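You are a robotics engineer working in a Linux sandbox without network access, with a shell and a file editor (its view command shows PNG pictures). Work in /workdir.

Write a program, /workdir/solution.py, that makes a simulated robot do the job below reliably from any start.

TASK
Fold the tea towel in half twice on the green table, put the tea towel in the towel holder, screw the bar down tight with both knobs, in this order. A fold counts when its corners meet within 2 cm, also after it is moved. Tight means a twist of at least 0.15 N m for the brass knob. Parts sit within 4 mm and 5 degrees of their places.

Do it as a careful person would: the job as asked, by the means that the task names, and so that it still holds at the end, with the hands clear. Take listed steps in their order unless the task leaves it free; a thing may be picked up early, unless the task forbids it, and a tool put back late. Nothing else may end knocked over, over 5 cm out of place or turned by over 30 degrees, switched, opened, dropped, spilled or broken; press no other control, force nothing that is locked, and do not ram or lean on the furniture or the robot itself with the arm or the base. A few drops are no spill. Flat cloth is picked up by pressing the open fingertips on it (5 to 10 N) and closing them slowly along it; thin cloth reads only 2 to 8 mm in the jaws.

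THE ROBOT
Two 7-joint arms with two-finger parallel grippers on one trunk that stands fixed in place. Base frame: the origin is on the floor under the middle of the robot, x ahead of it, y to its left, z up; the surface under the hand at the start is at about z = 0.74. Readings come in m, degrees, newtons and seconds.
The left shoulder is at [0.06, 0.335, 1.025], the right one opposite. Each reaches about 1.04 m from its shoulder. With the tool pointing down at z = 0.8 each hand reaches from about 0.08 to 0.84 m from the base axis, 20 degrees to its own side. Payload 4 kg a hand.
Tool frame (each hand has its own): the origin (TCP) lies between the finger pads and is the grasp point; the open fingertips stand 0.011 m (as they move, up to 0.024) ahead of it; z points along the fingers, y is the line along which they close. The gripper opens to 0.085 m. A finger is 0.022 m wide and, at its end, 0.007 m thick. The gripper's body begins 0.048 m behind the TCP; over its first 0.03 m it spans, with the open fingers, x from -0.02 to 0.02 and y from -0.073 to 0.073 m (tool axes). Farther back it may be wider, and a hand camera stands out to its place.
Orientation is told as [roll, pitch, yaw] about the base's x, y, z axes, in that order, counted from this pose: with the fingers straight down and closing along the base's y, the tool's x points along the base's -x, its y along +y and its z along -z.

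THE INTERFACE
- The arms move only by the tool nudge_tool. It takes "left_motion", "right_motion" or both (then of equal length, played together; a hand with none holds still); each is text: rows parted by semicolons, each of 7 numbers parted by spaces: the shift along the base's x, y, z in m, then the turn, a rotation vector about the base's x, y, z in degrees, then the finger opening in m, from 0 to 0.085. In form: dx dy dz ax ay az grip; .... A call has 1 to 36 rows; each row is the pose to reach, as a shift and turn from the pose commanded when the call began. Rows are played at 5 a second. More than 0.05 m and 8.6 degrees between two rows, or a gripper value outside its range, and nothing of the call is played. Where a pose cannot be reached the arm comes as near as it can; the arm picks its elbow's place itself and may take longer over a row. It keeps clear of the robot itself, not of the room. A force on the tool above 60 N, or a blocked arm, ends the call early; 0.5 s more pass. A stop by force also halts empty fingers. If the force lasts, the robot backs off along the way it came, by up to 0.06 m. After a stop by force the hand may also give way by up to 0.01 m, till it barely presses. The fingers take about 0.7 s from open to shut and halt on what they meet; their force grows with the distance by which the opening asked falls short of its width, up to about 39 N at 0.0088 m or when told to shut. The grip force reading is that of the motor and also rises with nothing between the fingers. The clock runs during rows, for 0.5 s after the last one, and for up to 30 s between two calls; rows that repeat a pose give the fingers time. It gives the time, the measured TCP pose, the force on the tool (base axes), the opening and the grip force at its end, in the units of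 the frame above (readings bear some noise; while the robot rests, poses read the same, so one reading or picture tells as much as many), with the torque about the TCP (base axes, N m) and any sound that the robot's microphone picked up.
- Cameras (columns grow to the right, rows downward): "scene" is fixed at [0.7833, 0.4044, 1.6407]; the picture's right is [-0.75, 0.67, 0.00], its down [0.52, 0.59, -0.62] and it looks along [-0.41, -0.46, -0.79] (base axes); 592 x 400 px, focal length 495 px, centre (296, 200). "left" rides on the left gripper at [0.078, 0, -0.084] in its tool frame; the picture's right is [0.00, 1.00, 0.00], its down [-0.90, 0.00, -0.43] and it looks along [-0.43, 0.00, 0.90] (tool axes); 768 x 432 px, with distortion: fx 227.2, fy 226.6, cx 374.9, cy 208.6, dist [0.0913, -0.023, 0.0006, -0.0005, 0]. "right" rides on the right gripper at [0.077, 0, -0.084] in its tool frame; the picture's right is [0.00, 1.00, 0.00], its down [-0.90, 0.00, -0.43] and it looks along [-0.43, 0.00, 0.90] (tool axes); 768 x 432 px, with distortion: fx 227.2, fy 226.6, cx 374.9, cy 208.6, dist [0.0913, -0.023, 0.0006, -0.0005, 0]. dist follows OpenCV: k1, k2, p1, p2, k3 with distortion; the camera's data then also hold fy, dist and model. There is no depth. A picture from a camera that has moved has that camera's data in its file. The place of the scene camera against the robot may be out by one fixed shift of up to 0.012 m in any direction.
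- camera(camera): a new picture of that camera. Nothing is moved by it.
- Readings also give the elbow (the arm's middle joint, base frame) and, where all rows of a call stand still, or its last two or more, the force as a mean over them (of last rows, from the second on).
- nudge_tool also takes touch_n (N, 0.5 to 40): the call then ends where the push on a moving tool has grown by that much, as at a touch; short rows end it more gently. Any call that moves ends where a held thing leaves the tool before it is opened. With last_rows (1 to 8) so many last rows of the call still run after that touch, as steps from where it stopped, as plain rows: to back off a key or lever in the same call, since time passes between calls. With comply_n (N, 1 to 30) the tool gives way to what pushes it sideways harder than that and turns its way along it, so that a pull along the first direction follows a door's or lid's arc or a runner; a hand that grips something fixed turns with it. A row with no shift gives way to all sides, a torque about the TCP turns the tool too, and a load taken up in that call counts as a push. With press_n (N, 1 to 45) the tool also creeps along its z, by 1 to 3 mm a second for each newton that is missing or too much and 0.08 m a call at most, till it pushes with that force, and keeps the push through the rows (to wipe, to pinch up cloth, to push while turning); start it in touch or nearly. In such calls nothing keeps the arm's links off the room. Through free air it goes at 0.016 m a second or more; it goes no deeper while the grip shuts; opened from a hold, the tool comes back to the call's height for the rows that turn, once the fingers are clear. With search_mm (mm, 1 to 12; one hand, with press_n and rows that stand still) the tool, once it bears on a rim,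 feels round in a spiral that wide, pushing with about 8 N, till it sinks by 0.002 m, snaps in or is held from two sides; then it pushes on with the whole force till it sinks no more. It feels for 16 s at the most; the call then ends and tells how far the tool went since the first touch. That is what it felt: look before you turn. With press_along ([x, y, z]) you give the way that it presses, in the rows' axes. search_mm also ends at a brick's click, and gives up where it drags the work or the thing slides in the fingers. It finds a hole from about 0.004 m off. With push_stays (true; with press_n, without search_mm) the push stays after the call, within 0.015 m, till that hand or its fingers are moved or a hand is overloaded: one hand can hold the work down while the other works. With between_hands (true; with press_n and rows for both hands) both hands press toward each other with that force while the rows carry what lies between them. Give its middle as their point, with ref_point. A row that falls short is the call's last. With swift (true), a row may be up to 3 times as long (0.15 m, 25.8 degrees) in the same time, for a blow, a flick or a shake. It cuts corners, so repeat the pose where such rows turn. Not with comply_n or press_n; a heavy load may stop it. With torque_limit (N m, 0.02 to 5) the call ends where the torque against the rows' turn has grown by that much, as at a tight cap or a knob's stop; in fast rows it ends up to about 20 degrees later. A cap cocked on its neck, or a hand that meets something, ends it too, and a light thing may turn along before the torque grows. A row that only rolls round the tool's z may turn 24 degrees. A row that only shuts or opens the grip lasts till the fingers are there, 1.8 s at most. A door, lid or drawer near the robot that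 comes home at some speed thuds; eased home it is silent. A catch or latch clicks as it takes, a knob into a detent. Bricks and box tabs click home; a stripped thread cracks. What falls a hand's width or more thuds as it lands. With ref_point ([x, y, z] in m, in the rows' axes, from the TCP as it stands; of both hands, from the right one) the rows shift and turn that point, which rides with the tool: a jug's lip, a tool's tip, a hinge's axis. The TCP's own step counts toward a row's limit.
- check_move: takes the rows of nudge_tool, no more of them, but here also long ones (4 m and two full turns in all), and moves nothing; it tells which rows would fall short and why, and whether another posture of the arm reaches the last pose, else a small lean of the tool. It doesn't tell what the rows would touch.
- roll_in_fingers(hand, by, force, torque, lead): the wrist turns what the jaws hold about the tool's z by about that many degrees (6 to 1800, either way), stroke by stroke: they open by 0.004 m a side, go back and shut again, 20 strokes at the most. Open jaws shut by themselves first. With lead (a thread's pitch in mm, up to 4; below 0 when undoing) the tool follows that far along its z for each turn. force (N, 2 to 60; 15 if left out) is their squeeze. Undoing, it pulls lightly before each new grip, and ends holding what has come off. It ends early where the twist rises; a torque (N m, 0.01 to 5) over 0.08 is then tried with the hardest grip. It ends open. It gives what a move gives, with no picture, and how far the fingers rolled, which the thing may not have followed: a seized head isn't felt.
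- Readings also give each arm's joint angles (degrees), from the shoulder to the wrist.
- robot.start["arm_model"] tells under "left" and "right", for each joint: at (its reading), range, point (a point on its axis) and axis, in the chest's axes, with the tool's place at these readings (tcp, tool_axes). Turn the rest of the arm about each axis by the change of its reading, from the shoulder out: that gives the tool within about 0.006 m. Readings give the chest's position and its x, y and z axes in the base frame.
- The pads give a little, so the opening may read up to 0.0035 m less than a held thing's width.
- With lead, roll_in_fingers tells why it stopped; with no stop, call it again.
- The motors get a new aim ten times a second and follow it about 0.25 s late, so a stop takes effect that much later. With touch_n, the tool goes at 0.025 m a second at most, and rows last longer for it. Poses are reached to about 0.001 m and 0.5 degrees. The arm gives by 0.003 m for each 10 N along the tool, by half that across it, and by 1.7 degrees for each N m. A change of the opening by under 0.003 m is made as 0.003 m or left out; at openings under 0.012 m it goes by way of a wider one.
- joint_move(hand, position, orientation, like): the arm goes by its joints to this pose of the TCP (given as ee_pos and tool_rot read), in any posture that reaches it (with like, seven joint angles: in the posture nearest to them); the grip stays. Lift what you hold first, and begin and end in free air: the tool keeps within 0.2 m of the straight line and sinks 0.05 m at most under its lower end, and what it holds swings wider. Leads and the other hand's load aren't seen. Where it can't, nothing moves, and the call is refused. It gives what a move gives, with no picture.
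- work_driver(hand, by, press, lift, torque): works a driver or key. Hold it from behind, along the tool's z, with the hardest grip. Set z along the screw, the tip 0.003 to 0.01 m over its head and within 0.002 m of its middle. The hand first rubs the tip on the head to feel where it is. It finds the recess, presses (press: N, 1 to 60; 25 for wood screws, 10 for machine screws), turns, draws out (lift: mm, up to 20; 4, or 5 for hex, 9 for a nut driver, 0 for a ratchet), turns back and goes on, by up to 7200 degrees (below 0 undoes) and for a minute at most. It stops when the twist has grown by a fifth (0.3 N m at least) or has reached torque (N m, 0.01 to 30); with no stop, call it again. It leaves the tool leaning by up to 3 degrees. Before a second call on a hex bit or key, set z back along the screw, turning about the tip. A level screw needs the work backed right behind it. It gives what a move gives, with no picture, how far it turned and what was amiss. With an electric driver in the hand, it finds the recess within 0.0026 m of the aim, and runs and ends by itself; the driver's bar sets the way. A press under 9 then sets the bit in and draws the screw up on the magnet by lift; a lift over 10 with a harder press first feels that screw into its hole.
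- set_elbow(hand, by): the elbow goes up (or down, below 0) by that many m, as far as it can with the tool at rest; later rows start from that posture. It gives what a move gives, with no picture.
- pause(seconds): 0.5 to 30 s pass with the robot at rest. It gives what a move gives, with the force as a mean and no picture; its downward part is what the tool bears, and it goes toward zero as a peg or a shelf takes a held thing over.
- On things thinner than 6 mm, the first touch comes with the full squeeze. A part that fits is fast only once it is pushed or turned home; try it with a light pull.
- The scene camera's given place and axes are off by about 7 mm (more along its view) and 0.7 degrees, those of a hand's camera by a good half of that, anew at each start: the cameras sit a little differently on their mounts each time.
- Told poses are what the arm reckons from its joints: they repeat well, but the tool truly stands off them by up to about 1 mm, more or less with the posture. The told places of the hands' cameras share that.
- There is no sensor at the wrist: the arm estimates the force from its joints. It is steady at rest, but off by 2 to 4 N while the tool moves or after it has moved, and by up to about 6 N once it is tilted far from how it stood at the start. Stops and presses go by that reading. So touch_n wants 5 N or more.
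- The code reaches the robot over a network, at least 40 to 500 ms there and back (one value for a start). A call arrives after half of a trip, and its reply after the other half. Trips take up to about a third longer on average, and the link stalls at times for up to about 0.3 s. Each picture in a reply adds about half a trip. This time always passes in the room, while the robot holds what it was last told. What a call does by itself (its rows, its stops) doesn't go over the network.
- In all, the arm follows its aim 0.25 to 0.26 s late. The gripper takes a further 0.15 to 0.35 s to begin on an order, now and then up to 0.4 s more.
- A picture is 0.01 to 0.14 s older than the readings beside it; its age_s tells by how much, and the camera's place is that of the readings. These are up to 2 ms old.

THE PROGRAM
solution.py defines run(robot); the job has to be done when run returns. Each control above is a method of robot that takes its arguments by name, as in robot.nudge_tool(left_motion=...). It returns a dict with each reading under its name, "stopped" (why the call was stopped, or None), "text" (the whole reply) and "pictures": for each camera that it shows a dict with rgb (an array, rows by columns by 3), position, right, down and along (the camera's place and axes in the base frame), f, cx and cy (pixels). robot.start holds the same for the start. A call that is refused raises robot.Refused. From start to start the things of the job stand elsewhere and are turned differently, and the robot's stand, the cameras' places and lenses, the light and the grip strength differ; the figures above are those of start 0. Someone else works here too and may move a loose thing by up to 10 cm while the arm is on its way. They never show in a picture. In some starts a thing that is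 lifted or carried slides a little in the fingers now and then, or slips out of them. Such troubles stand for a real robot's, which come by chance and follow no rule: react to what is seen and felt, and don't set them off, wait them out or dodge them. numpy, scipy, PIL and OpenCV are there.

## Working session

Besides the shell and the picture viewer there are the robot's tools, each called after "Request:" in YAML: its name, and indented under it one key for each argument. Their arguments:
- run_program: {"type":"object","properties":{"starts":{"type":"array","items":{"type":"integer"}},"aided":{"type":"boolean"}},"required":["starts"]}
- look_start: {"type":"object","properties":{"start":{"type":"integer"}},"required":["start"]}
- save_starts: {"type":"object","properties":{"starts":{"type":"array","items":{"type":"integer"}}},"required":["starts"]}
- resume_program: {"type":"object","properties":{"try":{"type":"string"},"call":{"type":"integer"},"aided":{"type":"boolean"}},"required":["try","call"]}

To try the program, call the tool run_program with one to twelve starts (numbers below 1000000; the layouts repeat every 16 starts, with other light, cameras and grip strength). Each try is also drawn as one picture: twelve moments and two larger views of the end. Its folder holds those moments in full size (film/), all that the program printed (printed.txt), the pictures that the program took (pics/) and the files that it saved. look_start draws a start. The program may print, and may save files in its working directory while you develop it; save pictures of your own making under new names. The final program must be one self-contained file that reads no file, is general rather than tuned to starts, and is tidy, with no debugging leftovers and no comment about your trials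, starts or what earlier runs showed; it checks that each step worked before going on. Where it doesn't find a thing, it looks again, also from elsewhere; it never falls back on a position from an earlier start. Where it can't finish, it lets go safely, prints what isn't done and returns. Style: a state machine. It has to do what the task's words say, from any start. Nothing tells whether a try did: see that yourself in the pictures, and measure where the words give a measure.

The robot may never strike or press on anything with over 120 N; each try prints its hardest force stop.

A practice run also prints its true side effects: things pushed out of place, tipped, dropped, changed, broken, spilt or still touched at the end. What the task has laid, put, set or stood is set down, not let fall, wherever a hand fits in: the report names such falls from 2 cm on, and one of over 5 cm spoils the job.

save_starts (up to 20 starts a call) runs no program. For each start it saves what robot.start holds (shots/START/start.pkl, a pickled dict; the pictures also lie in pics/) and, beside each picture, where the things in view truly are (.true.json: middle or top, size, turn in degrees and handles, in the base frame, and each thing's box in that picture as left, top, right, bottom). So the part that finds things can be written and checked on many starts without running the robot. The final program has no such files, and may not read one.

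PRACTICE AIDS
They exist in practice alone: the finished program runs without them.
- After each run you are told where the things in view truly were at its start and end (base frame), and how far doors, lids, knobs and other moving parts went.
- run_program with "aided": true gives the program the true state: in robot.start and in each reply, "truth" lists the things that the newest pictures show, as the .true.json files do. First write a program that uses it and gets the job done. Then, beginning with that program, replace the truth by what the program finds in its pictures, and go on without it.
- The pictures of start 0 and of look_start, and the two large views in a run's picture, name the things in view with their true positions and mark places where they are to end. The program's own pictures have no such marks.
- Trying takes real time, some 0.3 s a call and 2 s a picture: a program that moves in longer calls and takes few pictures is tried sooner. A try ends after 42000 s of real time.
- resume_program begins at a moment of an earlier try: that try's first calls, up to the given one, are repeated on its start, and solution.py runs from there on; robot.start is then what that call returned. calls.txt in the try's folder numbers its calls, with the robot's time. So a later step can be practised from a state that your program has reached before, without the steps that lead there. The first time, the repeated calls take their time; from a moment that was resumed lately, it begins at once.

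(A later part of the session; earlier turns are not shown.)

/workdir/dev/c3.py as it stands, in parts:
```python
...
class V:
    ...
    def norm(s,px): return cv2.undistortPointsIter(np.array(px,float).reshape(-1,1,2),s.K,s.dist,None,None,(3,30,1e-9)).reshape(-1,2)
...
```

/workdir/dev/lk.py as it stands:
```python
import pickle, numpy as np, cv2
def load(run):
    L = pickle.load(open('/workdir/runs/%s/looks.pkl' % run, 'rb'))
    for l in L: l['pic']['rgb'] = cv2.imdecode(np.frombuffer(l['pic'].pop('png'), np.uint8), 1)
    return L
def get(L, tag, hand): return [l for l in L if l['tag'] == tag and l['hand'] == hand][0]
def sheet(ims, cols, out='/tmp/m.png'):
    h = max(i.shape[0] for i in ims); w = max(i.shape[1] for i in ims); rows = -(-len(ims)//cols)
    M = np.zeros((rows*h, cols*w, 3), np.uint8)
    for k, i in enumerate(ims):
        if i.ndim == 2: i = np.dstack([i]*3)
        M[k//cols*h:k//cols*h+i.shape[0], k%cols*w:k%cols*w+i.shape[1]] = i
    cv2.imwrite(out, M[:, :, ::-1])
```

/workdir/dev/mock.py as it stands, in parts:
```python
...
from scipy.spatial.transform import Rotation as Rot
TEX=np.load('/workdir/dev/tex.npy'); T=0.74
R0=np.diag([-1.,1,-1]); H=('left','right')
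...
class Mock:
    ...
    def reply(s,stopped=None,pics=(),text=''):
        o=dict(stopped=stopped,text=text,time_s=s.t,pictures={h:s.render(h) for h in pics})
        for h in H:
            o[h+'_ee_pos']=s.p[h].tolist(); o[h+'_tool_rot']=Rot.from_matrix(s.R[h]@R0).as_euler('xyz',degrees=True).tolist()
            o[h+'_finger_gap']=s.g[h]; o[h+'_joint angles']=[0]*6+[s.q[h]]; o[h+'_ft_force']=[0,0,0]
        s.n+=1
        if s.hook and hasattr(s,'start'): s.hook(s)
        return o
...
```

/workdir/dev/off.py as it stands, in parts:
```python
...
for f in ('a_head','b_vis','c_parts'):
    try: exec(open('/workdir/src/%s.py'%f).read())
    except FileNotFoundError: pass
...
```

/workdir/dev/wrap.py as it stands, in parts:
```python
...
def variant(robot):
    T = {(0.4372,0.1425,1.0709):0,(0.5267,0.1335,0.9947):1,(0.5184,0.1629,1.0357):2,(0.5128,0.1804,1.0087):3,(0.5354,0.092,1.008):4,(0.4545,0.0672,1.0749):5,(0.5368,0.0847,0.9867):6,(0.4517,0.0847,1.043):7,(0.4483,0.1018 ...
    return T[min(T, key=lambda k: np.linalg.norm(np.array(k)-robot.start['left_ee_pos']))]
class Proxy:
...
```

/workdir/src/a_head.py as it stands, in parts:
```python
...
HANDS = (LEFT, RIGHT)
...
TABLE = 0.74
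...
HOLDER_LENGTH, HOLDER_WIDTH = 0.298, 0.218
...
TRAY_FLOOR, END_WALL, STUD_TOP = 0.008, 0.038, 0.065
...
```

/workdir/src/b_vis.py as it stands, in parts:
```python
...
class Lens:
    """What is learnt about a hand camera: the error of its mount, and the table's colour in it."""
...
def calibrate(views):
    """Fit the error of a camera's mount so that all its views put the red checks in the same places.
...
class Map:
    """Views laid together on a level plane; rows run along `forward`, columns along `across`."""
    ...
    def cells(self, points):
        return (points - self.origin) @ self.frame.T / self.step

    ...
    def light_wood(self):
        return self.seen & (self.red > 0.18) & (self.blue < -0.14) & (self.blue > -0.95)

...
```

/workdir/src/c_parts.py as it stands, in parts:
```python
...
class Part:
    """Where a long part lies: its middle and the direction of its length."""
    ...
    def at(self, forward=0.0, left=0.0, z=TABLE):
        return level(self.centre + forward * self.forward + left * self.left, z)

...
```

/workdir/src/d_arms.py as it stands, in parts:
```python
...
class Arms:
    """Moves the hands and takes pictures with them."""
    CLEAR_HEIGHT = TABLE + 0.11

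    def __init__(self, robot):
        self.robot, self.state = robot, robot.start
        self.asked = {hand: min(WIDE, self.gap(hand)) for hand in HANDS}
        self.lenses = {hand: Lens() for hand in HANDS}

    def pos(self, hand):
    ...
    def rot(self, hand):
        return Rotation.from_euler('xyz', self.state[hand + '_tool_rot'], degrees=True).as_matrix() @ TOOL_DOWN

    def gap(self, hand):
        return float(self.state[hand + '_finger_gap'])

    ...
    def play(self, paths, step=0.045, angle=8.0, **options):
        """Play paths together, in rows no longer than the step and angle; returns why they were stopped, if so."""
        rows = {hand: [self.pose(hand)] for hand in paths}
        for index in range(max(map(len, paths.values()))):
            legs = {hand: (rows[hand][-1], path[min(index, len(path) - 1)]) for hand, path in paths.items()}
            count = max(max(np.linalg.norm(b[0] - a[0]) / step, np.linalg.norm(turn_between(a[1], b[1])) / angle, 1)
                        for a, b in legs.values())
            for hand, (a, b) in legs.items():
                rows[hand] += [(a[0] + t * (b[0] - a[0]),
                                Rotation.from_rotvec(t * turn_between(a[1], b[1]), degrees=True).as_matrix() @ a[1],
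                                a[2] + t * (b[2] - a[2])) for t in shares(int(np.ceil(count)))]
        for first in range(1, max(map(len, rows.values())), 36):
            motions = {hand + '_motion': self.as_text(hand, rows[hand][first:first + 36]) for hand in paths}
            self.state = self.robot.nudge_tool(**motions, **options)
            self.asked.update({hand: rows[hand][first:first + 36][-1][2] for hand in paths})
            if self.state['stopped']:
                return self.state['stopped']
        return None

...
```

View /workdir/runs/017_start10/film.png

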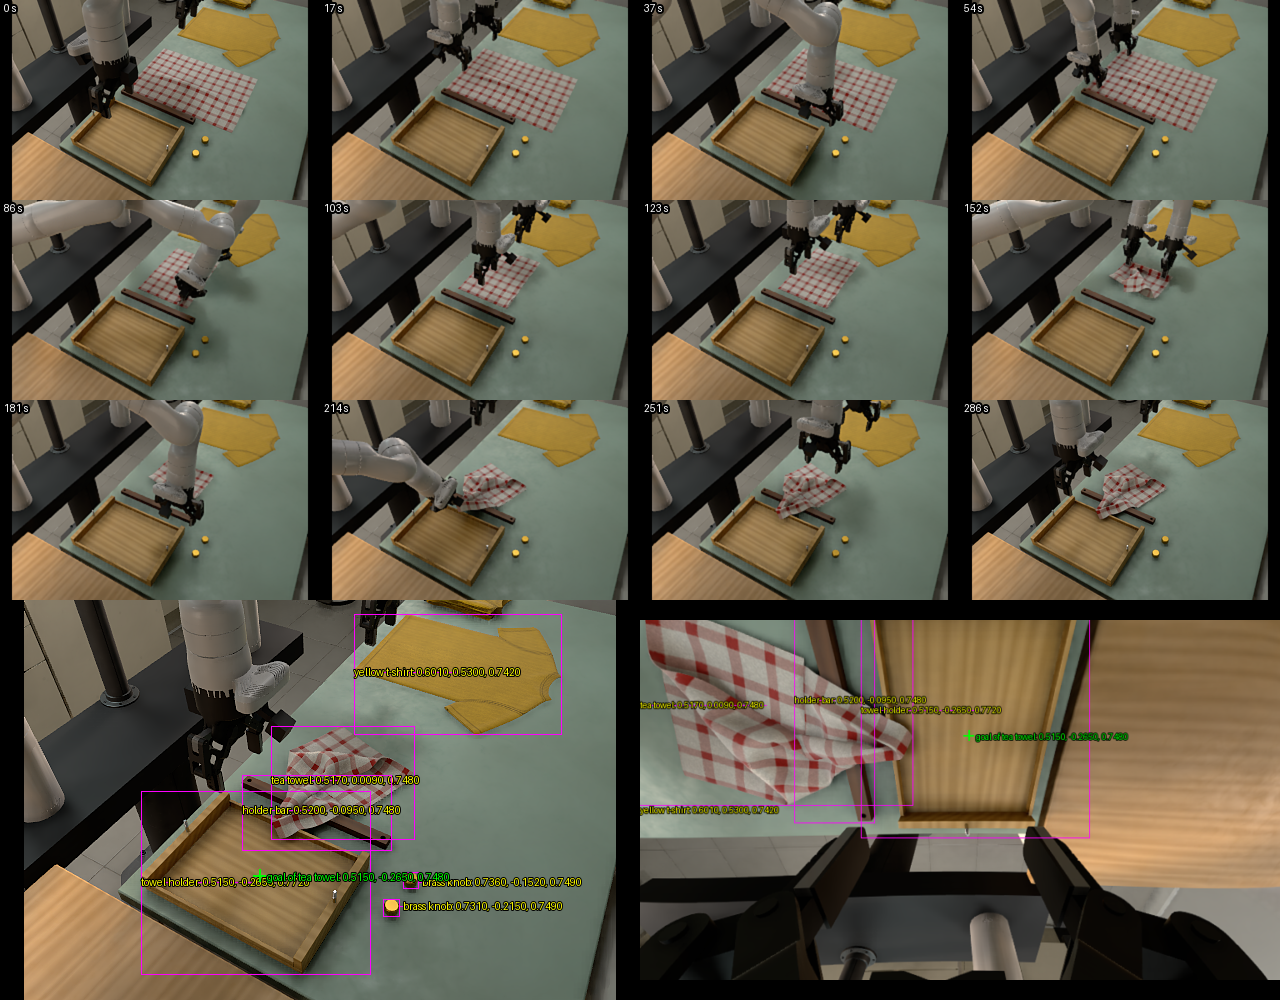

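```bash
cd /workdir; cat > dev/lg.py <<'E'
import sys, pickle; sys.path.insert(0,'/workdir/dev')
from lk import sheet
for f in ('a_head','b_vis','c_parts','d_arms','e_cloth','f_job'): exec(open('/workdir/src/%s.py'%f).read())
np.set_printoptions(precision=4,suppress=True,linewidth=200)
class Log:
    def __init__(s,run):
        s.L=pickle.load(open('/workdir/runs/%s/log.pkl'%run,'rb')); s.lenses={h:Lens() for h in HANDS}
        s.state=[]; st=None
        for n,kw,o,w in s.L:
            if isinstance(o,dict) and 'left_ee_pos' in o: st=o
            s.state.append(st)
        s.cams=[i for i,l in enumerate(s.L) if l[0]=='camera']
    def arms(s,i):
        a=Arms.__new__(Arms); a.state=s.state[i]; a.lenses=s.lenses; return a
    def pic(s,i,h=None):
        h=h or s.L[i][1]['camera']; p=dict(s.L[i][2]['pictures'][h]); p['rgb']=cv2.imdecode(np.frombuffer(p['png'],np.uint8),1); return p
    def view(s,i,h=None):
        h=h or s.L[i][1]['camera']; return s.arms(i).view(h,s.pic(i,h))
    def cal(s):
        for h in HANDS:
            c=[i for i in s.cams if s.L[i][3]=='survey' and s.L[i][1]['camera']==h]
            vs=[s.view(0,h)]+[s.view(i) for i in c]
            if not calibrate(vs): print('cal?',h,calibrate(vs[1:]))
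        return s
    def truth(s,i,name):
        for j in range(i,-1,-1):
            o=s.L[j][2]
            T=o.get('truth') if isinstance(o,dict) else None
            if T:
                T=T['things'] if isinstance(T,dict) else T
                r=[t for t in T if t['name']==name and ('centre' in t)]
                if r: return r
    def list(s,a=0,b=None,hands=HANDS):
        for i,(n,kw,o,w) in list(enumerate(s.L))[a:b]:
            if n=='pause': continue
            if n=='camera': print(i,w,'camera',kw['camera']); continue
            if not isinstance(o,dict): print(i,w,n,'REFUSED',o); continue
            ex={k:v for k,v in kw.items() if 'motion' not in k}; rows=max([len(v.split(';')) for k,v in kw.items() if 'motion' in k]+[0])
            print(i,w[:8],n[:5],rows,ex or '','%.0fs'%o['time_s'],' '.join('%s%s r%s g%.1f F%s'%(h[0],np.round(o[h+'_ee_pos'],3).tolist(),np.round(o[h+'_tool_rot']).astype(int).tolist(),1000*o[h+'_finger_gap'],np.round(o[h+'_ft_force']).astype(int).tolist()) for h in hands if h+'_motion' in kw or n!='nudge_tool').replace(', ',','),(o['stopped'] or '')[:60])
def show(plan, mask=None, pts=(), k=1):
    G=np.exp(plan.light)*130; im=np.dstack([G*np.exp(plan.red-.1),G,G*np.exp(plan.blue-.05)])*plan.seen[...,None]
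    im=np.clip(im,0,255).astype(np.uint8)
    if mask is not None: im[mask&~ndimage.binary_erosion(mask)]=(0,0,255)
    im=cv2.resize(im,None,fx=k,fy=k,interpolation=cv2.INTER_NEAREST)
    for i,p in enumerate(pts):
        c=(plan.cells(np.array(p))+.5)*k; cv2.drawMarker(im,(int(c[1]),int(c[0])),[(255,255,0),(0,255,255),(255,0,255),(0,255,0)][i%4],0,7)
    return im[::-1,::-1]
E
python3 - <<'E'
exec(open('/workdir/dev/lg.py').read())
g=Log('017_start10'); g.list(72,112)
g=Log('017_start2'); g.list(36,85)
E
```

```text
72 clear_way camera right
73 fold_twi nudge 5  123s r[0.53,-0.082,0.94] r[0,0,179] g85.1 F[0,1,-1] 
74 fold_twi nudge 5  125s l[0.558,0.163,0.863] r[0,0,179] g85.1 F[-2,-1,0] r[0.39,-0.035,0.824] r[0,0,179] g85.1 F[-1,1,0] 
75 fold_twi nudge 5  127s l[0.557,-0.036,0.824] r[0,0,179] g85.1 F[-1,0,0] r[0.39,-0.034,0.824] r[0,0,180] g85.1 F[-1,1,0] 
77 fold_twice camera left
79 fold_twice camera right
80 fold_twi nudge 2  131s l[0.594,-0.038,0.787] r[-3,0,179] g48.5 F[-1,-1,0] r[0.43,-0.033,0.785] r[-3,0,179] g54.1 F[0,1,0] 
81 fold_twi nudge 5 {'touch_n': 9} 133s l[0.594,-0.037,0.765] r[-3,0,179] g48.5 F[-3,-2,0] r[0.43,-0.033,0.765] r[-3,0,179] g54.1 F[1,1,-1] 
82 fold_twi nudge 7 {'press_n': 8} 135s l[0.594,-0.038,0.762] r[-2,0,179] g48.8 F[-5,-1,8] r[0.43,-0.032,0.762] r[-2,0,179] g54.8 F[-1,1,8] 
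83 fold_twi nudge 31  142s l[0.595,-0.02,0.766] r[-7,0,179] g2.6 F[-4,-2,6] r[0.432,-0.011,0.766] r[-7,0,179] g5.6 F[2,0,4] 
84 fold_twi nudge 13  146s l[0.596,0.01,0.887] r[0,0,179] g2.3 F[0,0,0] r[0.431,0.017,0.885] r[0,0,180] g5.6 F[0,2,0] 
86 fold_twice camera left
88 fold_twice camera right
89 fold_twi nudge 12  152s l[0.612,0.133,0.774] r[22,0,179] g2.3 F[-1,-2,0] r[0.447,0.138,0.774] r[22,0,179] g5.6 F[1,0,1] 
90 fold_twi nudge 14  157s l[0.612,0.124,0.886] r[0,0,180] g33.7 F[-2,-1,1] r[0.445,0.13,0.884] r[0,0,180] g34.3 F[0,2,-1] 
91 check_to nudge 3  158s l[0.611,0.227,0.887] r[0,0,179] g33.7 F[-1,-1,1] r[0.446,0.027,0.885] r[0,0,180] g34.3 F[0,2,-1] 
92 check_to nudge 5  160s l[0.611,0.226,0.887] r[0,0,-90] g33.7 F[-2,-2,0] r[0.446,0.027,0.885] r[0,0,90] g34.3 F[1,1,-1] 
93 check_to nudge 4  161s l[0.58,0.184,0.95] r[0,0,-90] g85.1 F[-1,-1,0] r[0.58,-0.063,0.949] r[0,0,90] g85.1 F[0,2,-1] 
95 check_towel camera left
96 check_towel camera right
97 check_to nudge 5  166s l[0.58,0.184,0.95] r[0,0,175] g85.1 F[-2,-1,1] 
98 check_to nudge 3  167s l[0.555,0.15,0.859] r[0,0,176] g85.1 F[-2,-1,-1] 
100 check_towel camera left
101 clear_wa nudge 4  170s l[0.482,0.241,0.94] r[0,0,180] g85.1 F[-1,-1,-1] 
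102 clear_wa nudge 5  171s r[0.53,-0.242,0.96] r[0,0,90] g85.1 F[0,2,-1] 
104 clear_way camera right
105 clear_wa nudge 5  176s r[0.367,-0.189,0.856] r[0,0,90] g85.1 F[0,2,-1] 
107 clear_way camera right
108 clear_wa nudge 7  180s r[0.65,-0.188,0.855] r[0,0,90] g85.1 F[0,2,0] 
110 clear_way camera right
111 stow nudge 4  184s r[0.649,-0.188,0.855] r[0,0,176] g85.1 F[0,1,0] 
36 lay_bar camera left
37 lay_bar nudge 6 {'touch_n': 7} 50s r[0.543,-0.097,0.768] r[0,0,-180] g38.0 F[0,2,0] 
38 lay_bar nudge 4  57s r[0.543,-0.097,0.768] r[0,0,-180] g22.0 F[0,2,0] 
39 lay_bar nudge 3  58s r[0.542,-0.096,0.85] r[0,0,-180] g22.0 F[0,2,1] 
40 lay_bar nudge 4  60s r[0.516,-0.265,0.85] r[0,0,-180] g22.0 F[-1,2,2] 
41 lay_bar nudge 5  61s l[0.516,-0.086,0.948] r[0,30,90] g85.2 F[0,-1,1] 
43 lay_bar camera left
45 lay_bar camera left
46 lay_bar camera right
47 lay_bar nudge 5  66s l[0.515,-0.086,0.949] r[30,0,-180] g85.2 F[0,-2,1] 
48 lay_bar nudge 8  69s l[0.483,0.24,0.939] r[0,0,180] g85.2 F[-1,2,2] 
49 lay_bar nudge 6  70s r[0.514,-0.119,0.827] r[0,0,-180] g0.0 F[-2,2,0] stopped in row 5 (right hand): the held thing left the tool;
50 lay_bar nudge 1  71s r[0.514,-0.12,0.85] r[0,0,-180] g0.0 F[-1,0,0] 
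51 lay_bar nudge 5  73s r[0.514,-0.118,0.85] r[0,0,90] g0.0 F[0,2,1] 
52 lay_bar nudge 4  75s r[0.53,-0.242,0.959] r[0,0,90] g85.2 F[0,2,0] 
54 lay_bar camera right
55 lay_bar nudge 5  78s r[0.366,-0.188,0.855] r[0,0,90] g85.2 F[1,1,0] 
57 lay_bar camera right
58 lay_bar nudge 7  82s r[0.649,-0.188,0.857] r[0,0,90] g85.2 F[-1,1,1] 
60 lay_bar camera right
61 lay_bar nudge 5  86s r[0.531,-0.082,0.94] r[0,0,90] g85.2 F[-1,0,0] 
63 lay_bar camera right
64 lay_bar nudge 5  90s r[0.53,-0.082,0.939] r[0,0,-177] g85.2 F[-1,0,0] 
65 lay_bar nudge 5  92s r[0.529,-0.165,0.796] r[0,0,-176] g39.2 F[0,4,-1] 
66 lay_bar nudge 5  93s l[0.483,0.241,0.939] r[0,0,90] g85.2 F[-1,-1,2] 
67 lay_bar nudge 6  96s l[0.529,0.011,0.867] r[0,30,90] g85.2 F[-1,-2,1] 
69 lay_bar camera left
70 lay_bar nudge 2  99s l[0.53,0.011,0.926] r[0,30,90] g85.2 F[2,-2,2] 
72 lay_bar camera left
73 lay_bar nudge 2  101s l[0.469,0.012,0.905] r[0,30,90] g85.2 F[-1,-2,2] 
75 lay_bar camera left
76 lay_bar nudge 2  104s l[0.53,0.07,0.906] r[0,30,90] g85.2 F[-1,-4,2] 
78 lay_bar camera left
79 lay_bar nudge 3  107s l[0.57,-0.038,0.907] r[0,30,90] g85.2 F[0,-1,1] 
81 lay_bar camera left
82 lay_bar nudge 3  110s r[0.53,-0.169,0.861] r[0,0,-177] g38.4 F[-2,1,0] 
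83 lay_bar nudge 5  112s l[0.569,-0.038,0.907] r[30,0,-180] g85.2 F[0,0,-1] 
84 lay_bar nudge 7  114s l[0.482,0.241,0.94] r[0,0,-180] g85.2 F[0,-1,2] 
```

```bash
cd /workdir; python3 - <<'E'
exec(open('/workdir/dev/lg.py').read())
g=Log('017_start2').cal()
for i in g.cams:
    if 40<i<95:
        b=g.truth(i,'holder bar')[0]; h=g.truth(i,'towel holder')[0]
        print(i,b['centre'],b['yaw'],b['tilt'],b['size'],h['centre'])
ims=[g.pic(i)['rgb'] for i in (45,46,63,69)]
v=[g.view(45),g.view(46)]
holder=Part(np.array([0.372,-0.2655,0.79]),np.array([0.6573,-0.2654,0.79]))
half = HOLDER_LENGTH / 2 + 0.02, HOLDER_WIDTH / 2 + 0.02
pl=Map(v, holder.at(z=TABLE + END_WALL), half, holder.forward, step=0.002); w=pl.light_wood()
print([s.mean() for s in (w[:5], w[-5:], w[:, :5], w[:, -5:])])
ims.append(show(pl,w,k=2))
sheet(ims,2)
E
```

```text
43 [0.515, -0.265, 0.829] -180.0 0 [0.306, 0.022, 0.016] [0.515, -0.265, 0.772]
45 [0.515, -0.265, 0.829] -180.0 0 [0.306, 0.022, 0.016] [0.515, -0.265, 0.772]
46 [0.515, -0.265, 0.829] -180.0 0 [0.306, 0.022, 0.016] [0.515, -0.265, 0.772]
54 [0.513, -0.159, 0.786] 180.0 0 [0.306, 0.022, 0.016] [0.515, -0.265, 0.772]
57 [0.513, -0.159, 0.786] 180.0 0 [0.306, 0.022, 0.016] [0.515, -0.265, 0.772]
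60 [0.513, -0.159, 0.786] 180.0 0 [0.306, 0.022, 0.016] [0.515, -0.265, 0.772]
63 [0.513, -0.159, 0.786] 180.0 0 [0.306, 0.022, 0.016] [0.515, -0.265, 0.772]
69 [0.512, -0.154, 0.783] -180.0 88 [0.306, 0.022, 0.016] [0.515, -0.271, 0.772]
72 [0.512, -0.154, 0.783] -180.0 88 [0.306, 0.022, 0.016] [0.515, -0.271, 0.772]
75 [0.512, -0.154, 0.783] -180.0 88 [0.306, 0.022, 0.016] [0.515, -0.271, 0.772]
78 [0.512, -0.154, 0.783] -180.0 88 [0.306, 0.022, 0.016] [0.515, -0.271, 0.772]
81 [0.512, -0.154, 0.783] -180.0 88 [0.306, 0.022, 0.016] [0.515, -0.271, 0.772]
88 [0.512, -0.106, 0.748] -180.0 180 [0.306, 0.022, 0.016] [0.515, -0.271, 0.772]
91 [0.512, -0.106, 0.748] -180.0 180 [0.306, 0.022, 0.016] [0.515, -0.271, 0.772]
94 [0.512, -0.106, 0.748] -180.0 180 [0.306, 0.022, 0.016] [0.515, -0.271, 0.772]
[np.float64(0.24615384615384617), np.float64(0.2630769230769231), np.float64(0.9094117647058824), np.float64(0.0)]
```

View /tmp/m.png

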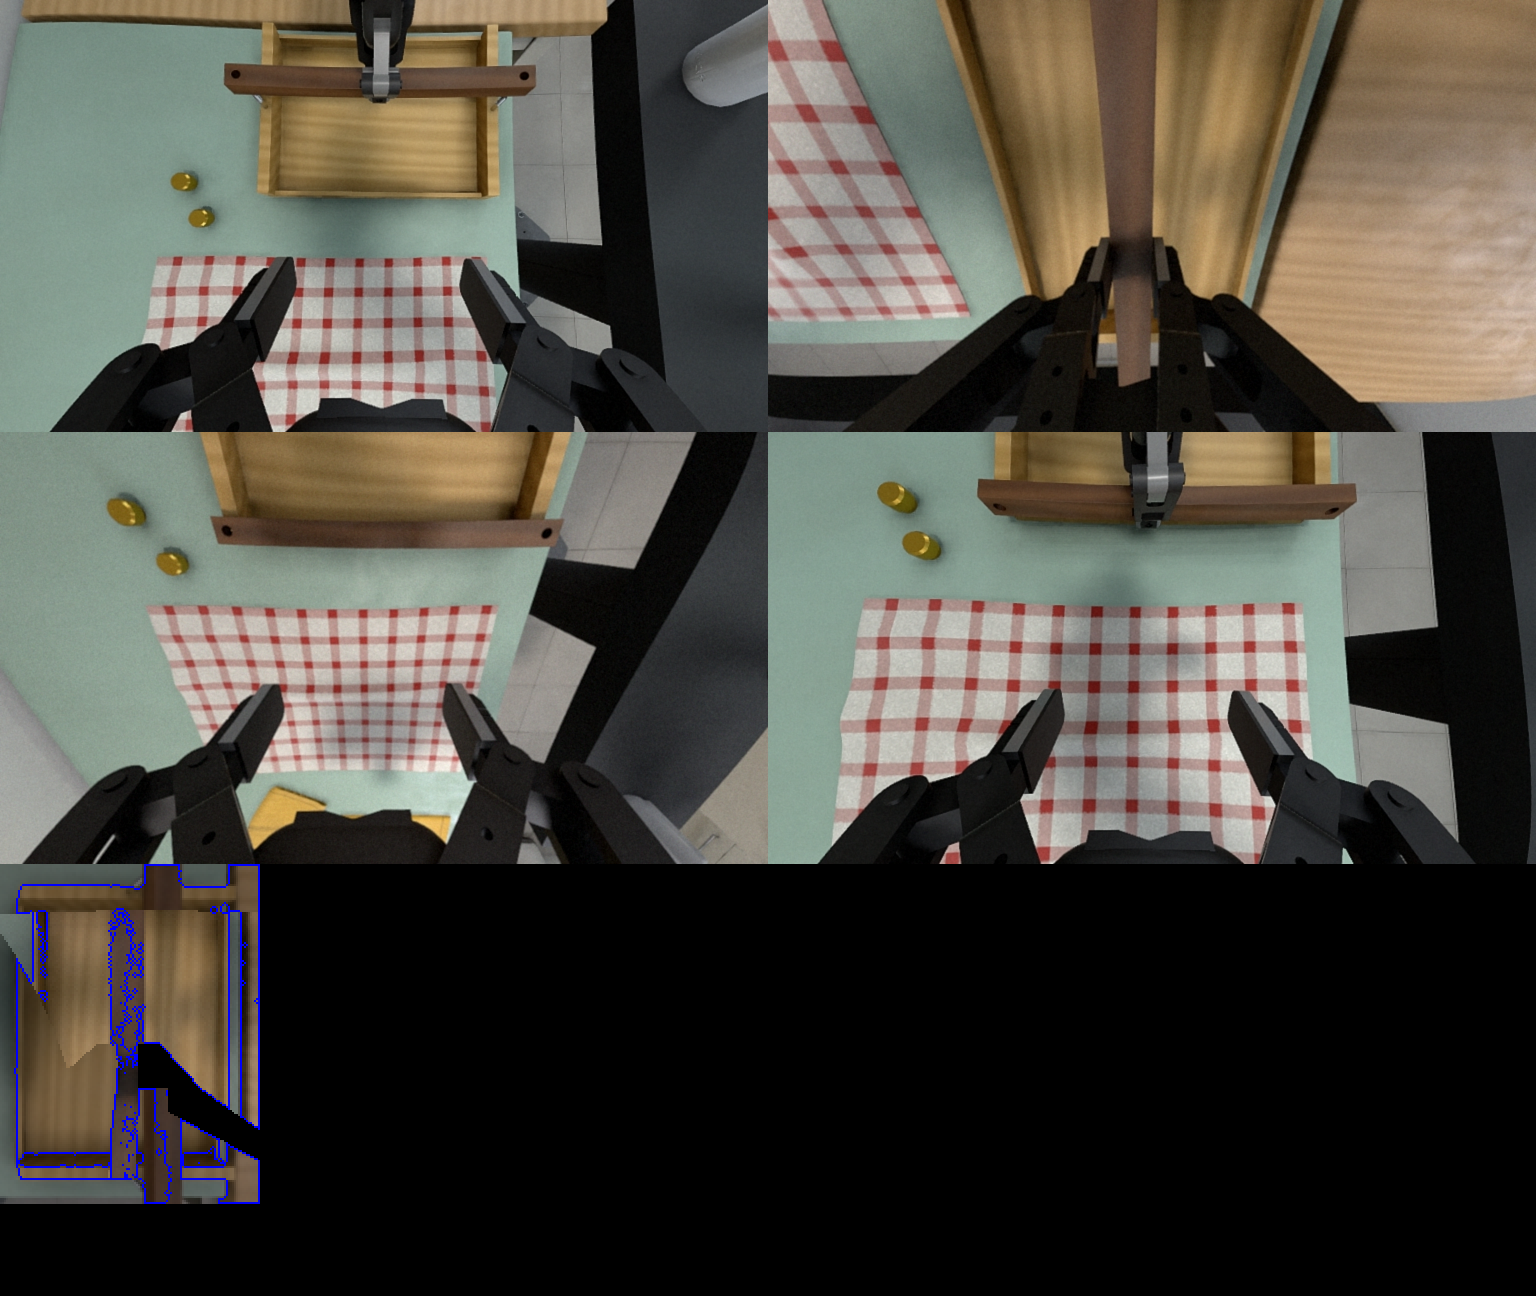

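```bash
cd /workdir; python3 - <<'E'
exec(open('/workdir/dev/lg.py').read())
for r,a,b in (('017_start3',0,26),('017_start8',10,22)):
    g=Log(r); g.list(a,b)
    for i in range(a,b):
        if g.L[i][0]=='nudge_tool' or i==0:
            o=g.L[i][2]; print(i,[ (o[h+'_elbow'],np.round(o[h+'_joint angles']).astype(int).tolist()) for h in HANDS])
E
```

```text
0  start 0  0s l[0.513,0.18,1.009] r[0,0,0] g85.1 F[0,0,0] r[0.468,-0.275,1.04] r[0,0,0] g85.1 F[0,0,0] 
1 survey nudge 9  3s l[0.513,0.18,1.009] r[0,0,-180] g85.1 F[0,1,2] r[0.468,-0.275,1.04] r[0,0,180] g85.1 F[-1,-1,2] 
2 survey nudge 6  5s l[0.552,0.17,0.93] r[0,0,180] g85.1 F[-2,1,0] r[0.553,-0.09,0.929] r[0,0,-180] g85.1 F[-1,0,0] 
4 survey camera left
6 survey camera right
7 survey nudge 5  11s l[0.552,0.17,0.93] r[0,0,-90] g85.1 F[0,0,3] r[0.553,-0.09,0.929] r[0,0,90] g85.1 F[-2,-1,-1] 
8 survey nudge 1  11s l[0.56,0.174,0.936] r[0,0,-90] g85.1 F[1,1,0] r[0.58,-0.062,0.95] r[0,0,90] g85.1 F[0,0,1] 
9 survey nudge 2  12s l[0.566,0.176,0.958] r[0,0,-90] g85.1 F[-1,1,1] r[0.58,-0.062,0.981] r[0,0,90] g85.1 F[-1,0,0] 
10 survey nudge 2  13s l[0.545,0.178,0.972] r[0,0,-90] g85.1 F[2,0,0] r[0.549,-0.062,0.985] r[0,0,90] g85.1 F[-2,0,1] 
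11 survey nudge 2  15s l[0.551,0.188,0.975] r[0,0,-90] g85.1 F[1,-2,1] r[0.565,-0.032,0.987] r[0,0,90] g85.1 F[-1,0,1] 
12 survey nudge 3  16s l[0.62,0.132,0.989] r[0,0,-90] g85.1 F[-1,2,1] r[0.62,-0.112,0.991] r[0,0,90] g85.1 F[-2,0,1] 
14 survey camera left
15 survey camera right
16 survey nudge 7  21s l[0.403,0.196,0.85] r[0,0,-90] g85.1 F[0,-2,0] r[0.401,-0.029,0.85] r[0,0,90] g85.1 F[0,0,0] 
18 survey camera left
20 survey camera right
21 clear_wa nudge 5  29s l[0.403,0.196,0.85] r[0,0,180] g85.1 F[0,1,0] 
22 clear_wa nudge 3  30s l[0.456,0.226,0.912] r[0,0,180] g85.1 F[0,2,0] 
23 clear_wa nudge 1  31s r[0.401,-0.028,0.86] r[0,0,90] g85.1 F[-1,-1,2] 
24 check_to nudge 5  33s l[0.456,0.226,0.912] r[0,0,-90] g85.1 F[-1,-1,0] 
25 check_to nudge 5  35s l[0.581,0.182,0.95] r[0,0,-90] g85.1 F[-2,1,1] r[0.58,-0.062,0.95] r[0,0,90] g85.1 F[-2,0,1] 
0 [([0.301, 0.4079, 1.361], [-16, 38, -62, 80, 33, 82, 134]), ([0.244, -0.4949, 1.3659], [-39, 37, -82, 89, 36, 86, 137])]
1 [([0.21, 0.104, 1.3469], [58, 39, 74, 83, -38, 86, 15]), ([0.164, -0.2399, 1.4229], [44, 18, 50, 92, -14, 77, 8])]
2 [([0.257, 0.0842, 1.3041], [53, 48, 68, 83, -44, 79, 17]), ([0.256, -0.1229, 1.335], [48, 42, 42, 76, -28, 73, -5])]
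7 [([0.3209, 0.008, 1.0989], [53, 79, 117, 83, -81, 118, -55]), ([0.2471, -0.0209, 1.2419], [61, 58, 82, 77, -58, 91, -76])]
8 [([0.3268, 0.0139, 1.1049], [52, 78, 117, 81, -81, 118, -55]), ([0.269, -0.0379, 1.2439], [56, 58, 77, 64, -56, 94, -85])]
9 [([0.3291, 0.0229, 1.1279], [51, 75, 116, 78, -79, 117, -57]), ([0.267, -0.0461, 1.257], [56, 56, 78, 61, -54, 97, -86])]
10 [([0.3158, 0.017, 1.1419], [53, 73, 116, 81, -76, 118, -55]), ([0.2352, -0.037, 1.272], [61, 53, 79, 68, -52, 95, -85])]
11 [([0.323, 0.024, 1.1459], [51, 72, 116, 80, -75, 118, -54]), ([0.255, -0.0789, 1.3011], [54, 48, 57, 59, -38, 90, -98])]
12 [([0.3269, 0.06, 1.2059], [47, 64, 95, 57, -70, 108, -76]), ([0.3081, -0.12, 1.292], [42, 50, 56, 53, -39, 93, -90])]
16 [([0.2021, -0.045, 1.152], [71, 72, 104, 119, -67, 93, -39]), ([0.1349, -0.0469, 1.327], [77, 43, 57, 103, -43, 58, -92])]
21 [([0.2049, -0.0481, 1.142], [71, 73, 105, 119, -68, 94, 51]), ([0.1352, -0.048, 1.328], [77, 43, 57, 103, -43, 58, -92])]
22 [([0.287, -0.0151, 1.1088], [59, 78, 118, 107, -69, 112, 55]), ([0.1352, -0.048, 1.328], [77, 43, 57, 103, -43, 58, -92])]
23 [([0.287, -0.0151, 1.1088], [59, 78, 118, 107, -69, 112, 55]), ([0.1321, -0.051, 1.3319], [77, 42, 58, 102, -42, 60, -93])]
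24 [([0.291, -0.0141, 1.1002], [58, 79, 119, 107, -69, 114, -34]), ([0.1322, -0.0519, 1.3319], [77, 42, 58, 102, -42, 60, -93])]
25 [([0.311, 0.036, 1.193], [51, 66, 98, 76, -68, 103, -61]), ([0.27, -0.082, 1.292], [51, 50, 56, 64, -40, 85, -93])]
10 survey camera left
11 survey camera right
12 survey nudge 5  22s l[0.393,0.19,0.85] r[0,0,-90] g85.1 F[2,1,-4] r[0.395,-0.029,0.849] r[0,0,90] g85.1 F[0,1,1] 
14 survey camera left
16 survey camera right
17 lay_bar nudge 5  30s l[0.393,0.19,0.85] r[0,0,180] g85.1 F[0,0,-2] 
18 lay_bar nudge 4  32s l[0.446,0.22,0.903] r[0,0,-180] g85.1 F[-1,1,-2] 
19 lay_bar nudge 1  33s r[0.396,-0.028,0.86] r[0,0,90] g85.1 F[1,0,-3] 
20 lay_bar nudge 7  36s r[0.53,-0.243,0.959] r[0,0,90] g85.1 F[-1,0,-2] 
12 [([0.202, -0.055, 1.1171], [72, 77, 109, 120, -69, 99, -37]), ([0.1061, -0.0, 1.2818], [84, 52, 73, 104, -54, 68, -83])]
17 [([0.2019, -0.0549, 1.1169], [72, 76, 109, 120, -69, 99, 53]), ([0.107, -0.0, 1.2819], [84, 52, 73, 104, -54, 68, -83])]
18 [([0.284, -0.02, 1.0919], [59, 80, 119, 109, -69, 114, 56]), ([0.107, -0.0, 1.2819], [84, 52, 73, 104, -54, 68, -83])]
19 [([0.284, -0.02, 1.0919], [60, 80, 119, 109, -69, 114, 56]), ([0.105, -0.004, 1.2871], [84, 51, 73, 103, -53, 69, -84])]
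20 [([0.284, -0.02, 1.0919], [60, 80, 119, 109, -69, 114, 56]), ([0.2518, -0.1079, 1.3267], [51, 43, 75, 89, -42, 80, -63])]
```

```bash
cd /workdir; cat dev/ik.py; python3 - <<'E'
exec(open('/workdir/dev/lg.py').read())
for r in ('017_start0','017_start3'):
    g=Log(r); last={}
    for i,(n,kw,o,w) in enumerate(g.L[:130]):
        if n=='nudge_tool' or i==0:
            for h in HANDS:
                e=np.array(o[h+'_elbow']); yaw=o[h+'_tool_rot'][2]
                if h not in last or np.linalg.norm(e-last[h][0])>.07 or abs((yaw-last[h][1]+180)%360-180)>40:
                    print(r[-1],i,w[:8],h[0],np.round(o[h+'_ee_pos'],2).tolist(),round(yaw),'e',e.round(2).tolist(),np.round(o[h+'_joint angles']).astype(int).tolist()); last[h]=e,yaw
    break
for s in range(12):
    o=Log('017_start%d'%s).L[0][2]; print(s,[np.round(o[h+'_joint angles']).astype(int).tolist() for h in HANDS])
E
```

```text
import pickle, numpy as np
from scipy.spatial.transform import Rotation as Rot
from scipy.optimize import least_squares
from base import *
D=pickle.load(open('/workdir/shots/0/start.pkl','rb')); M=D['arm_model']; C=np.array(D['chest position'])
def fk(h,q):
    m=M[h]; R=np.eye(3); t=np.zeros(3); pts=[]
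    for i in range(7):
        p=np.array(m['point'][i]); pts.append(R@p+t+C)
        r=Rot.from_rotvec(unit(m['axis'][i])*np.radians(q[i]-m['at'][i])).as_matrix()
        t=t+R@(p-r@p); R=R@r
    return R@np.array(m['tcp'])+t+C, R@np.array(m['tool_axes']).T, pts
def ik(h,p,Q,q0,w=0.0003):
    lo,hi=np.array(M[h]['range']).T
    def f(q):
        a,b,_=fk(h,q); return np.r_[(a-p)*100, rv(b@Q.T)*0.3, (q-q0)*w]
    r=least_squares(f,np.clip(q0,lo+1,hi-1),bounds=(lo,hi)); a,b,pts=fk(h,r.x)
    return r.x.round(0), round(np.linalg.norm(a-p),4), pts[3].round(2)
if __name__=='__main__':
    print(fk('right',[44.1, 42.5, 59.0, 100.1, -40.9, 62.0, -61.2])[:2])
0 0  l [0.44, 0.14, 1.07] 0 e [0.2, 0.35, 1.42] [-4, 21, -44, 83, 14, 82, 140]
0 0  r [0.55, -0.38, 1.01] 0 e [0.27, -0.24, 1.38] [24, 33, 51, 80, -25, 79, -152]
0 1 survey l [0.44, 0.14, 1.07] -180 e [0.13, 0.09, 1.37] [77, 35, 89, 86, -35, 93, 10]
0 1 survey r [0.55, -0.38, 1.01] 180 e [0.29, -0.56, 1.29] [-43, 51, -84, 77, 51, 93, -34]
0 2 survey l [0.55, 0.17, 0.93] 180 e [0.26, 0.07, 1.29] [54, 50, 73, 83, -48, 82, 20]
0 2 survey r [0.55, -0.09, 0.93] 180 e [0.41, -0.37, 1.26] [-5, 57, -73, 73, 53, 86, -62]
0 7 survey l [0.55, 0.17, 0.93] -90 e [0.27, 0.03, 1.22] [57, 61, 91, 83, -61, 94, -62]
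0 7 survey r [0.55, -0.09, 0.93] 90 e [0.3, -0.23, 1.36] [24, 38, -4, 74, 2, 68, -117]
0 12 survey l [0.4, 0.2, 0.85] -90 e [0.18, -0.02, 1.22] [72, 62, 94, 119, -63, 80, -44]
0 12 survey r [0.39, -0.03, 0.85] 90 e [0.24, -0.19, 1.38] [40, 32, -3, 102, 3, 45, -134]
0 17 clear_wa l [0.4, 0.19, 0.85] -180 e [0.2, 0.2, 1.4] [46, 26, 33, 119, -23, 40, 2]
0 19 clear_wa r [0.53, -0.24, 0.96] 90 e [0.25, -0.3, 1.4] [9, 27, -2, 87, 1, 66, -101]
0 25 clear_wa r [0.65, -0.19, 0.86] 90 e [0.37, -0.26, 1.3] [13, 50, -1, 65, 1, 65, -104]
0 28 clear_wa r [0.53, -0.08, 0.94] 90 e [0.28, -0.23, 1.37] [26, 35, -3, 78, 2, 67, -119]
0 31 fold_onc l [0.48, 0.24, 0.94] -90 e [0.22, 0.08, 1.32] [60, 45, 83, 100, -45, 78, -57]
0 37 fold_onc l [0.38, 0.2, 0.79] -90 e [0.19, 0.02, 1.28] [69, 52, 73, 128, -68, 54, -43]
0 37 fold_onc r [0.38, -0.04, 0.79] 90 e [0.25, -0.16, 1.36] [42, 37, -1, 110, 3, 32, -136]
0 41 fold_onc l [0.41, 0.23, 0.96] -90 e [0.15, 0.08, 1.35] [73, 38, 92, 109, -39, 76, -60]
0 41 fold_onc r [0.41, -0.01, 0.96] 90 e [0.21, -0.21, 1.4] [40, 27, -3, 88, 2, 66, -134]
0 46 fold_onc l [0.6, 0.23, 0.77] -90 e [0.41, 0.13, 1.15] [32, 72, 62, 61, -54, 92, -70]
0 46 fold_onc r [0.6, -0.02, 0.77] 90 e [0.42, -0.16, 1.15] [25, 72, -4, 34, -4, 89, -116]
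0 47 fold_onc l [0.63, 0.23, 0.87] -90 e [0.35, 0.1, 1.23] [40, 60, 69, 72, -55, 82, -66]
0 47 fold_onc r [0.63, -0.01, 0.87] 90 e [0.37, -0.17, 1.26] [29, 56, 0, 49, 0, 76, -119]
0 48 check_to l [0.58, 0.18, 0.95] -90 e [0.28, 0.08, 1.28] [50, 52, 74, 76, -49, 87, -71]
0 48 check_to r [0.58, -0.06, 0.95] 90 e [0.31, -0.21, 1.34] [27, 42, 0, 63, 0, 76, -117]
0 52 check_to l [0.58, 0.18, 0.95] 179 e [0.3, 0.26, 1.37] [18, 36, 4, 74, -2, 70, -13]
0 56 check_to r [0.58, -0.06, 0.95] 180 e [0.42, -0.33, 1.25] [2, 58, -71, 61, 54, 91, -58]
0 60 clear_wa r [0.53, -0.04, 0.86] 90 e [0.31, -0.19, 1.33] [30, 44, -2, 77, 1, 60, -122]
0 61 clear_wa r [0.53, -0.24, 0.96] 90 e [0.25, -0.3, 1.4] [10, 27, 0, 87, 0, 66, -100]
0 67 clear_wa r [0.65, -0.19, 0.86] 90 e [0.37, -0.27, 1.3] [12, 50, -2, 65, 2, 65, -104]
0 70 clear_wa r [0.53, -0.08, 0.94] 90 e [0.28, -0.22, 1.37] [27, 35, -1, 77, 1, 68, -118]
0 73 fold_twi r [0.53, -0.08, 0.94] 180 e [0.4, -0.36, 1.27] [-4, 54, -72, 76, 51, 85, -65]
0 75 fold_twi l [0.56, -0.03, 0.82] 180 e [0.33, 0.13, 1.28] [38, 53, 4, 64, -4, 63, -34]
0 81 fold_twi l [0.6, -0.03, 0.76] 180 e [0.36, 0.11, 1.21] [37, 63, 5, 53, -3, 66, -34]
0 81 fold_twi r [0.43, -0.03, 0.76] 180 e [0.43, -0.32, 1.22] [2, 63, -62, 100, 64, 58, -89]
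0 84 fold_twi l [0.6, 0.01, 0.89] 180 e [0.34, 0.17, 1.29] [32, 50, 2, 57, -1, 73, -30]
0 89 fold_twi l [0.61, 0.14, 0.77] -180 e [0.4, 0.34, 1.28] [0, 54, -15, 82, -16, 42, 3]
0 89 fold_twi r [0.45, 0.14, 0.77] 180 e [0.35, -0.04, 1.12] [45, 78, -51, 35, 57, 100, -72]
0 90 fold_twi l [0.61, 0.13, 0.88] 180 e [0.35, 0.25, 1.32] [16, 46, -8, 68, 6, 67, -24]
0 90 fold_twi r [0.45, 0.13, 0.88] 180 e [0.4, -0.18, 1.23] [25, 62, -64, 63, 53, 83, -80]
0 91 check_to r [0.45, 0.03, 0.88] 180 e [0.4, -0.28, 1.27] [10, 56, -67, 82, 52, 76, -81]
0 92 check_to l [0.61, 0.23, 0.88] -90 e [0.33, 0.12, 1.27] [40, 53, 62, 77, -47, 77, -68]
0 92 check_to r [0.45, 0.02, 0.88] 90 e [0.25, -0.16, 1.36] [43, 38, 2, 84, -1, 59, -132]
0 93 check_to r [0.58, -0.06, 0.95] 90 e [0.31, -0.2, 1.34] [29, 42, 3, 63, -2, 76, -116]
0 97 check_to l [0.58, 0.18, 0.95] 179 e [0.3, 0.28, 1.37] [12, 36, -7, 74, 5, 70, -18]
0 101 clear_wa l [0.48, 0.24, 0.94] -180 e [0.22, 0.32, 1.41] [7, 23, -7, 98, 3, 59, -15]
0 102 clear_wa r [0.53, -0.24, 0.96] 90 e [0.25, -0.29, 1.4] [12, 27, 3, 87, -2, 66, -99]
0 108 clear_wa r [0.65, -0.19, 0.85] 90 e [0.37, -0.25, 1.3] [15, 50, 3, 66, -2, 65, -102]
0 111 stow r [0.65, -0.19, 0.86] 179 e [0.43, -0.41, 1.21] [-11, 65, -65, 64, 56, 81, -45]
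0 112 stow r [0.45, 0.01, 0.83] 179 e [0.41, -0.28, 1.25] [10, 59, -63, 87, 55, 69, -83]
0 118 stow r [0.49, 0.03, 0.77] 179 e [0.44, -0.34, 1.2] [0, 66, -62, 93, 62, 48, -80]
0 119 stow r [0.47, -0.03, 0.82] 180 e [0.42, -0.47, 1.2] [-20, 66, -72, 106, 61, 39, -73]
0 120 stow r [0.47, -0.17, 0.82] 173 e [0.34, -0.6, 1.2] [-43, 66, -76, 114, 59, 40, -64]
0 121 stow l [0.49, 0.03, 0.98] 180 e [0.26, 0.23, 1.38] [28, 32, -11, 75, 6, 73, -39]
0 124 stow r [0.48, -0.24, 0.82] 158 e [0.28, -0.62, 1.23] [-52, 61, -72, 121, 65, 31, -77]
0 126 stow l [0.49, -0.1, 0.98] -180 e [0.28, 0.14, 1.32] [41, 45, -9, 52, 7, 83, -49]
0 129 stow r [0.48, -0.34, 0.79] 158 e [0.24, -0.67, 1.2] [-61, 66, -71, 116, 61, 41, -60]
0 [[-4, 21, -44, 83, 14, 82, 140], [24, 33, 51, 80, -25, 79, -152]]
1 [[6, 32, -29, 76, 16, 75, 145], [-43, 39, -86, 92, 38, 86, 135]]
2 [[-4, 31, -41, 75, 20, 82, 144], [41, 28, 70, 88, -27, 82, -150]]
3 [[-16, 38, -62, 80, 33, 82, 134], [-39, 37, -82, 89, 36, 86, 137]]
4 [[11, 35, -29, 69, 17, 80, 141], [-38, 33, -78, 84, 32, 88, 141]]
5 [[21, 24, -20, 72, 8, 85, 140], [-44, 33, -83, 86, 33, 90, 142]]
6 [[12, 37, -29, 70, 17, 77, 140], [-27, 27, -54, 92, 23, 73, 149]]
7 [[18, 23, -21, 80, 8, 79, 141], [-30, 34, -68, 89, 32, 79, 139]]
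8 [[14, 21, -25, 76, 9, 84, 142], [-47, 35, -87, 89, 35, 89, 140]]
9 [[6, 20, -30, 85, 10, 78, 143], [40, 30, 66, 90, -28, 78, -150]]
10 [[10, 35, -30, 70, 17, 79, 142], [32, 35, 57, 79, -29, 81, -155]]
11 [[-5, 31, -41, 78, 20, 78, 144], [-34, 34, -58, 86, 29, 76, 153]]
```

```bash
cd /workdir; python3 - <<'E'
exec(open('/workdir/dev/lg.py').read())
ims=[]
for s in (0,1,3,4,6,7,9):
    g=Log('017_start%d'%s).cal()
    st=[i for i in g.cams if g.L[i][3]=='stow']; cs=[i for i in g.cams if g.L[i][3]=='check_stowed']
    print(s,st,cs)
    for i,c,z in ((st[1],(0.51,-0.12),0.012),(st[2],(0.51,-0.22),0.018),(cs[3],(0.51,-0.25),0.012)):
        ims.append(cv2.resize(show(Map([g.view(i)],np.array([*c,TABLE+z]),(0.17,0.15))),None,fx=.8,fy=.8,interpolation=cv2.INTER_AREA))
    print(' ',[ (g.state[i]['right_ee_pos'],g.state[i]['right_tool_rot'][2]) for i in (st[1],st[2])], g.truth(cs[3],'tea towel')[0]['corners'])
sheet(ims,6)
E
```

```text
0 [114, 123, 128] [135, 138, 141, 145, 148, 156, 164]
  [([0.4733, -0.1737, 0.8205], 173.0), ([0.4768, -0.3019, 0.7974], 158.0)] [[0.384, -0.209, 0.749], [0.418, -0.361, 0.755], [0.626, -0.317, 0.75], [0.595, -0.163, 0.755]]
1 [85, 94, 99] [106, 109, 112, 116, 119, 127]
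  [([0.4692, -0.1734, 0.8201], 173.4), ([0.4683, -0.2889, 0.7965], 159.6)] [[0.402, -0.181, 0.749], [0.409, -0.338, 0.762], [0.621, -0.319, 0.75], [0.603, -0.163, 0.756]]
3 [116, 125, 130] [137, 140, 143, 147, 150, 158, 166]
  [([0.4775, -0.1733, 0.8199], 172.9), ([0.4783, -0.2831, 0.7966], 165.1)] [[0.419, -0.178, 0.749], [0.408, -0.335, 0.754], [0.623, -0.322, 0.75], [0.599, -0.165, 0.756]]
4 [101, 110, 115] [122, 125, 128, 132, 135, 143]
  [([0.4732, -0.1736, 0.8206], 173.2), ([0.4641, -0.2897, 0.797], 164.6)] [[0.389, -0.197, 0.749], [0.415, -0.347, 0.76], [0.622, -0.32, 0.75], [0.607, -0.163, 0.757]]
6 [103, 112, 117] [124, 127, 130, 134, 137, 145, 153]
  [([0.4696, -0.175, 0.8207], 172.8), ([0.4618, -0.2913, 0.7969], 157.9)] [[0.404, -0.185, 0.749], [0.403, -0.341, 0.759], [0.616, -0.32, 0.749], [0.59, -0.165, 0.755]]
7 [137, 146, 151] [158, 161, 164, 168, 171, 179]
  [([0.4676, -0.1722, 0.8205], 173.0), ([0.4511, -0.298, 0.7964], 158.0)] [[0.381, -0.214, 0.749], [0.42, -0.353, 0.766], [0.628, -0.305, 0.75], [0.594, -0.16, 0.769]]
9 [85, 94, 99] [106, 109, 112, 116, 119, 127, 135]
  [([0.4776, -0.1726, 0.8209], 173.3), ([0.4769, -0.2859, 0.7968], 167.3)] [[0.402, -0.187, 0.749], [0.413, -0.342, 0.757], [0.621, -0.325, 0.75], [0.609, -0.167, 0.757]]
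```

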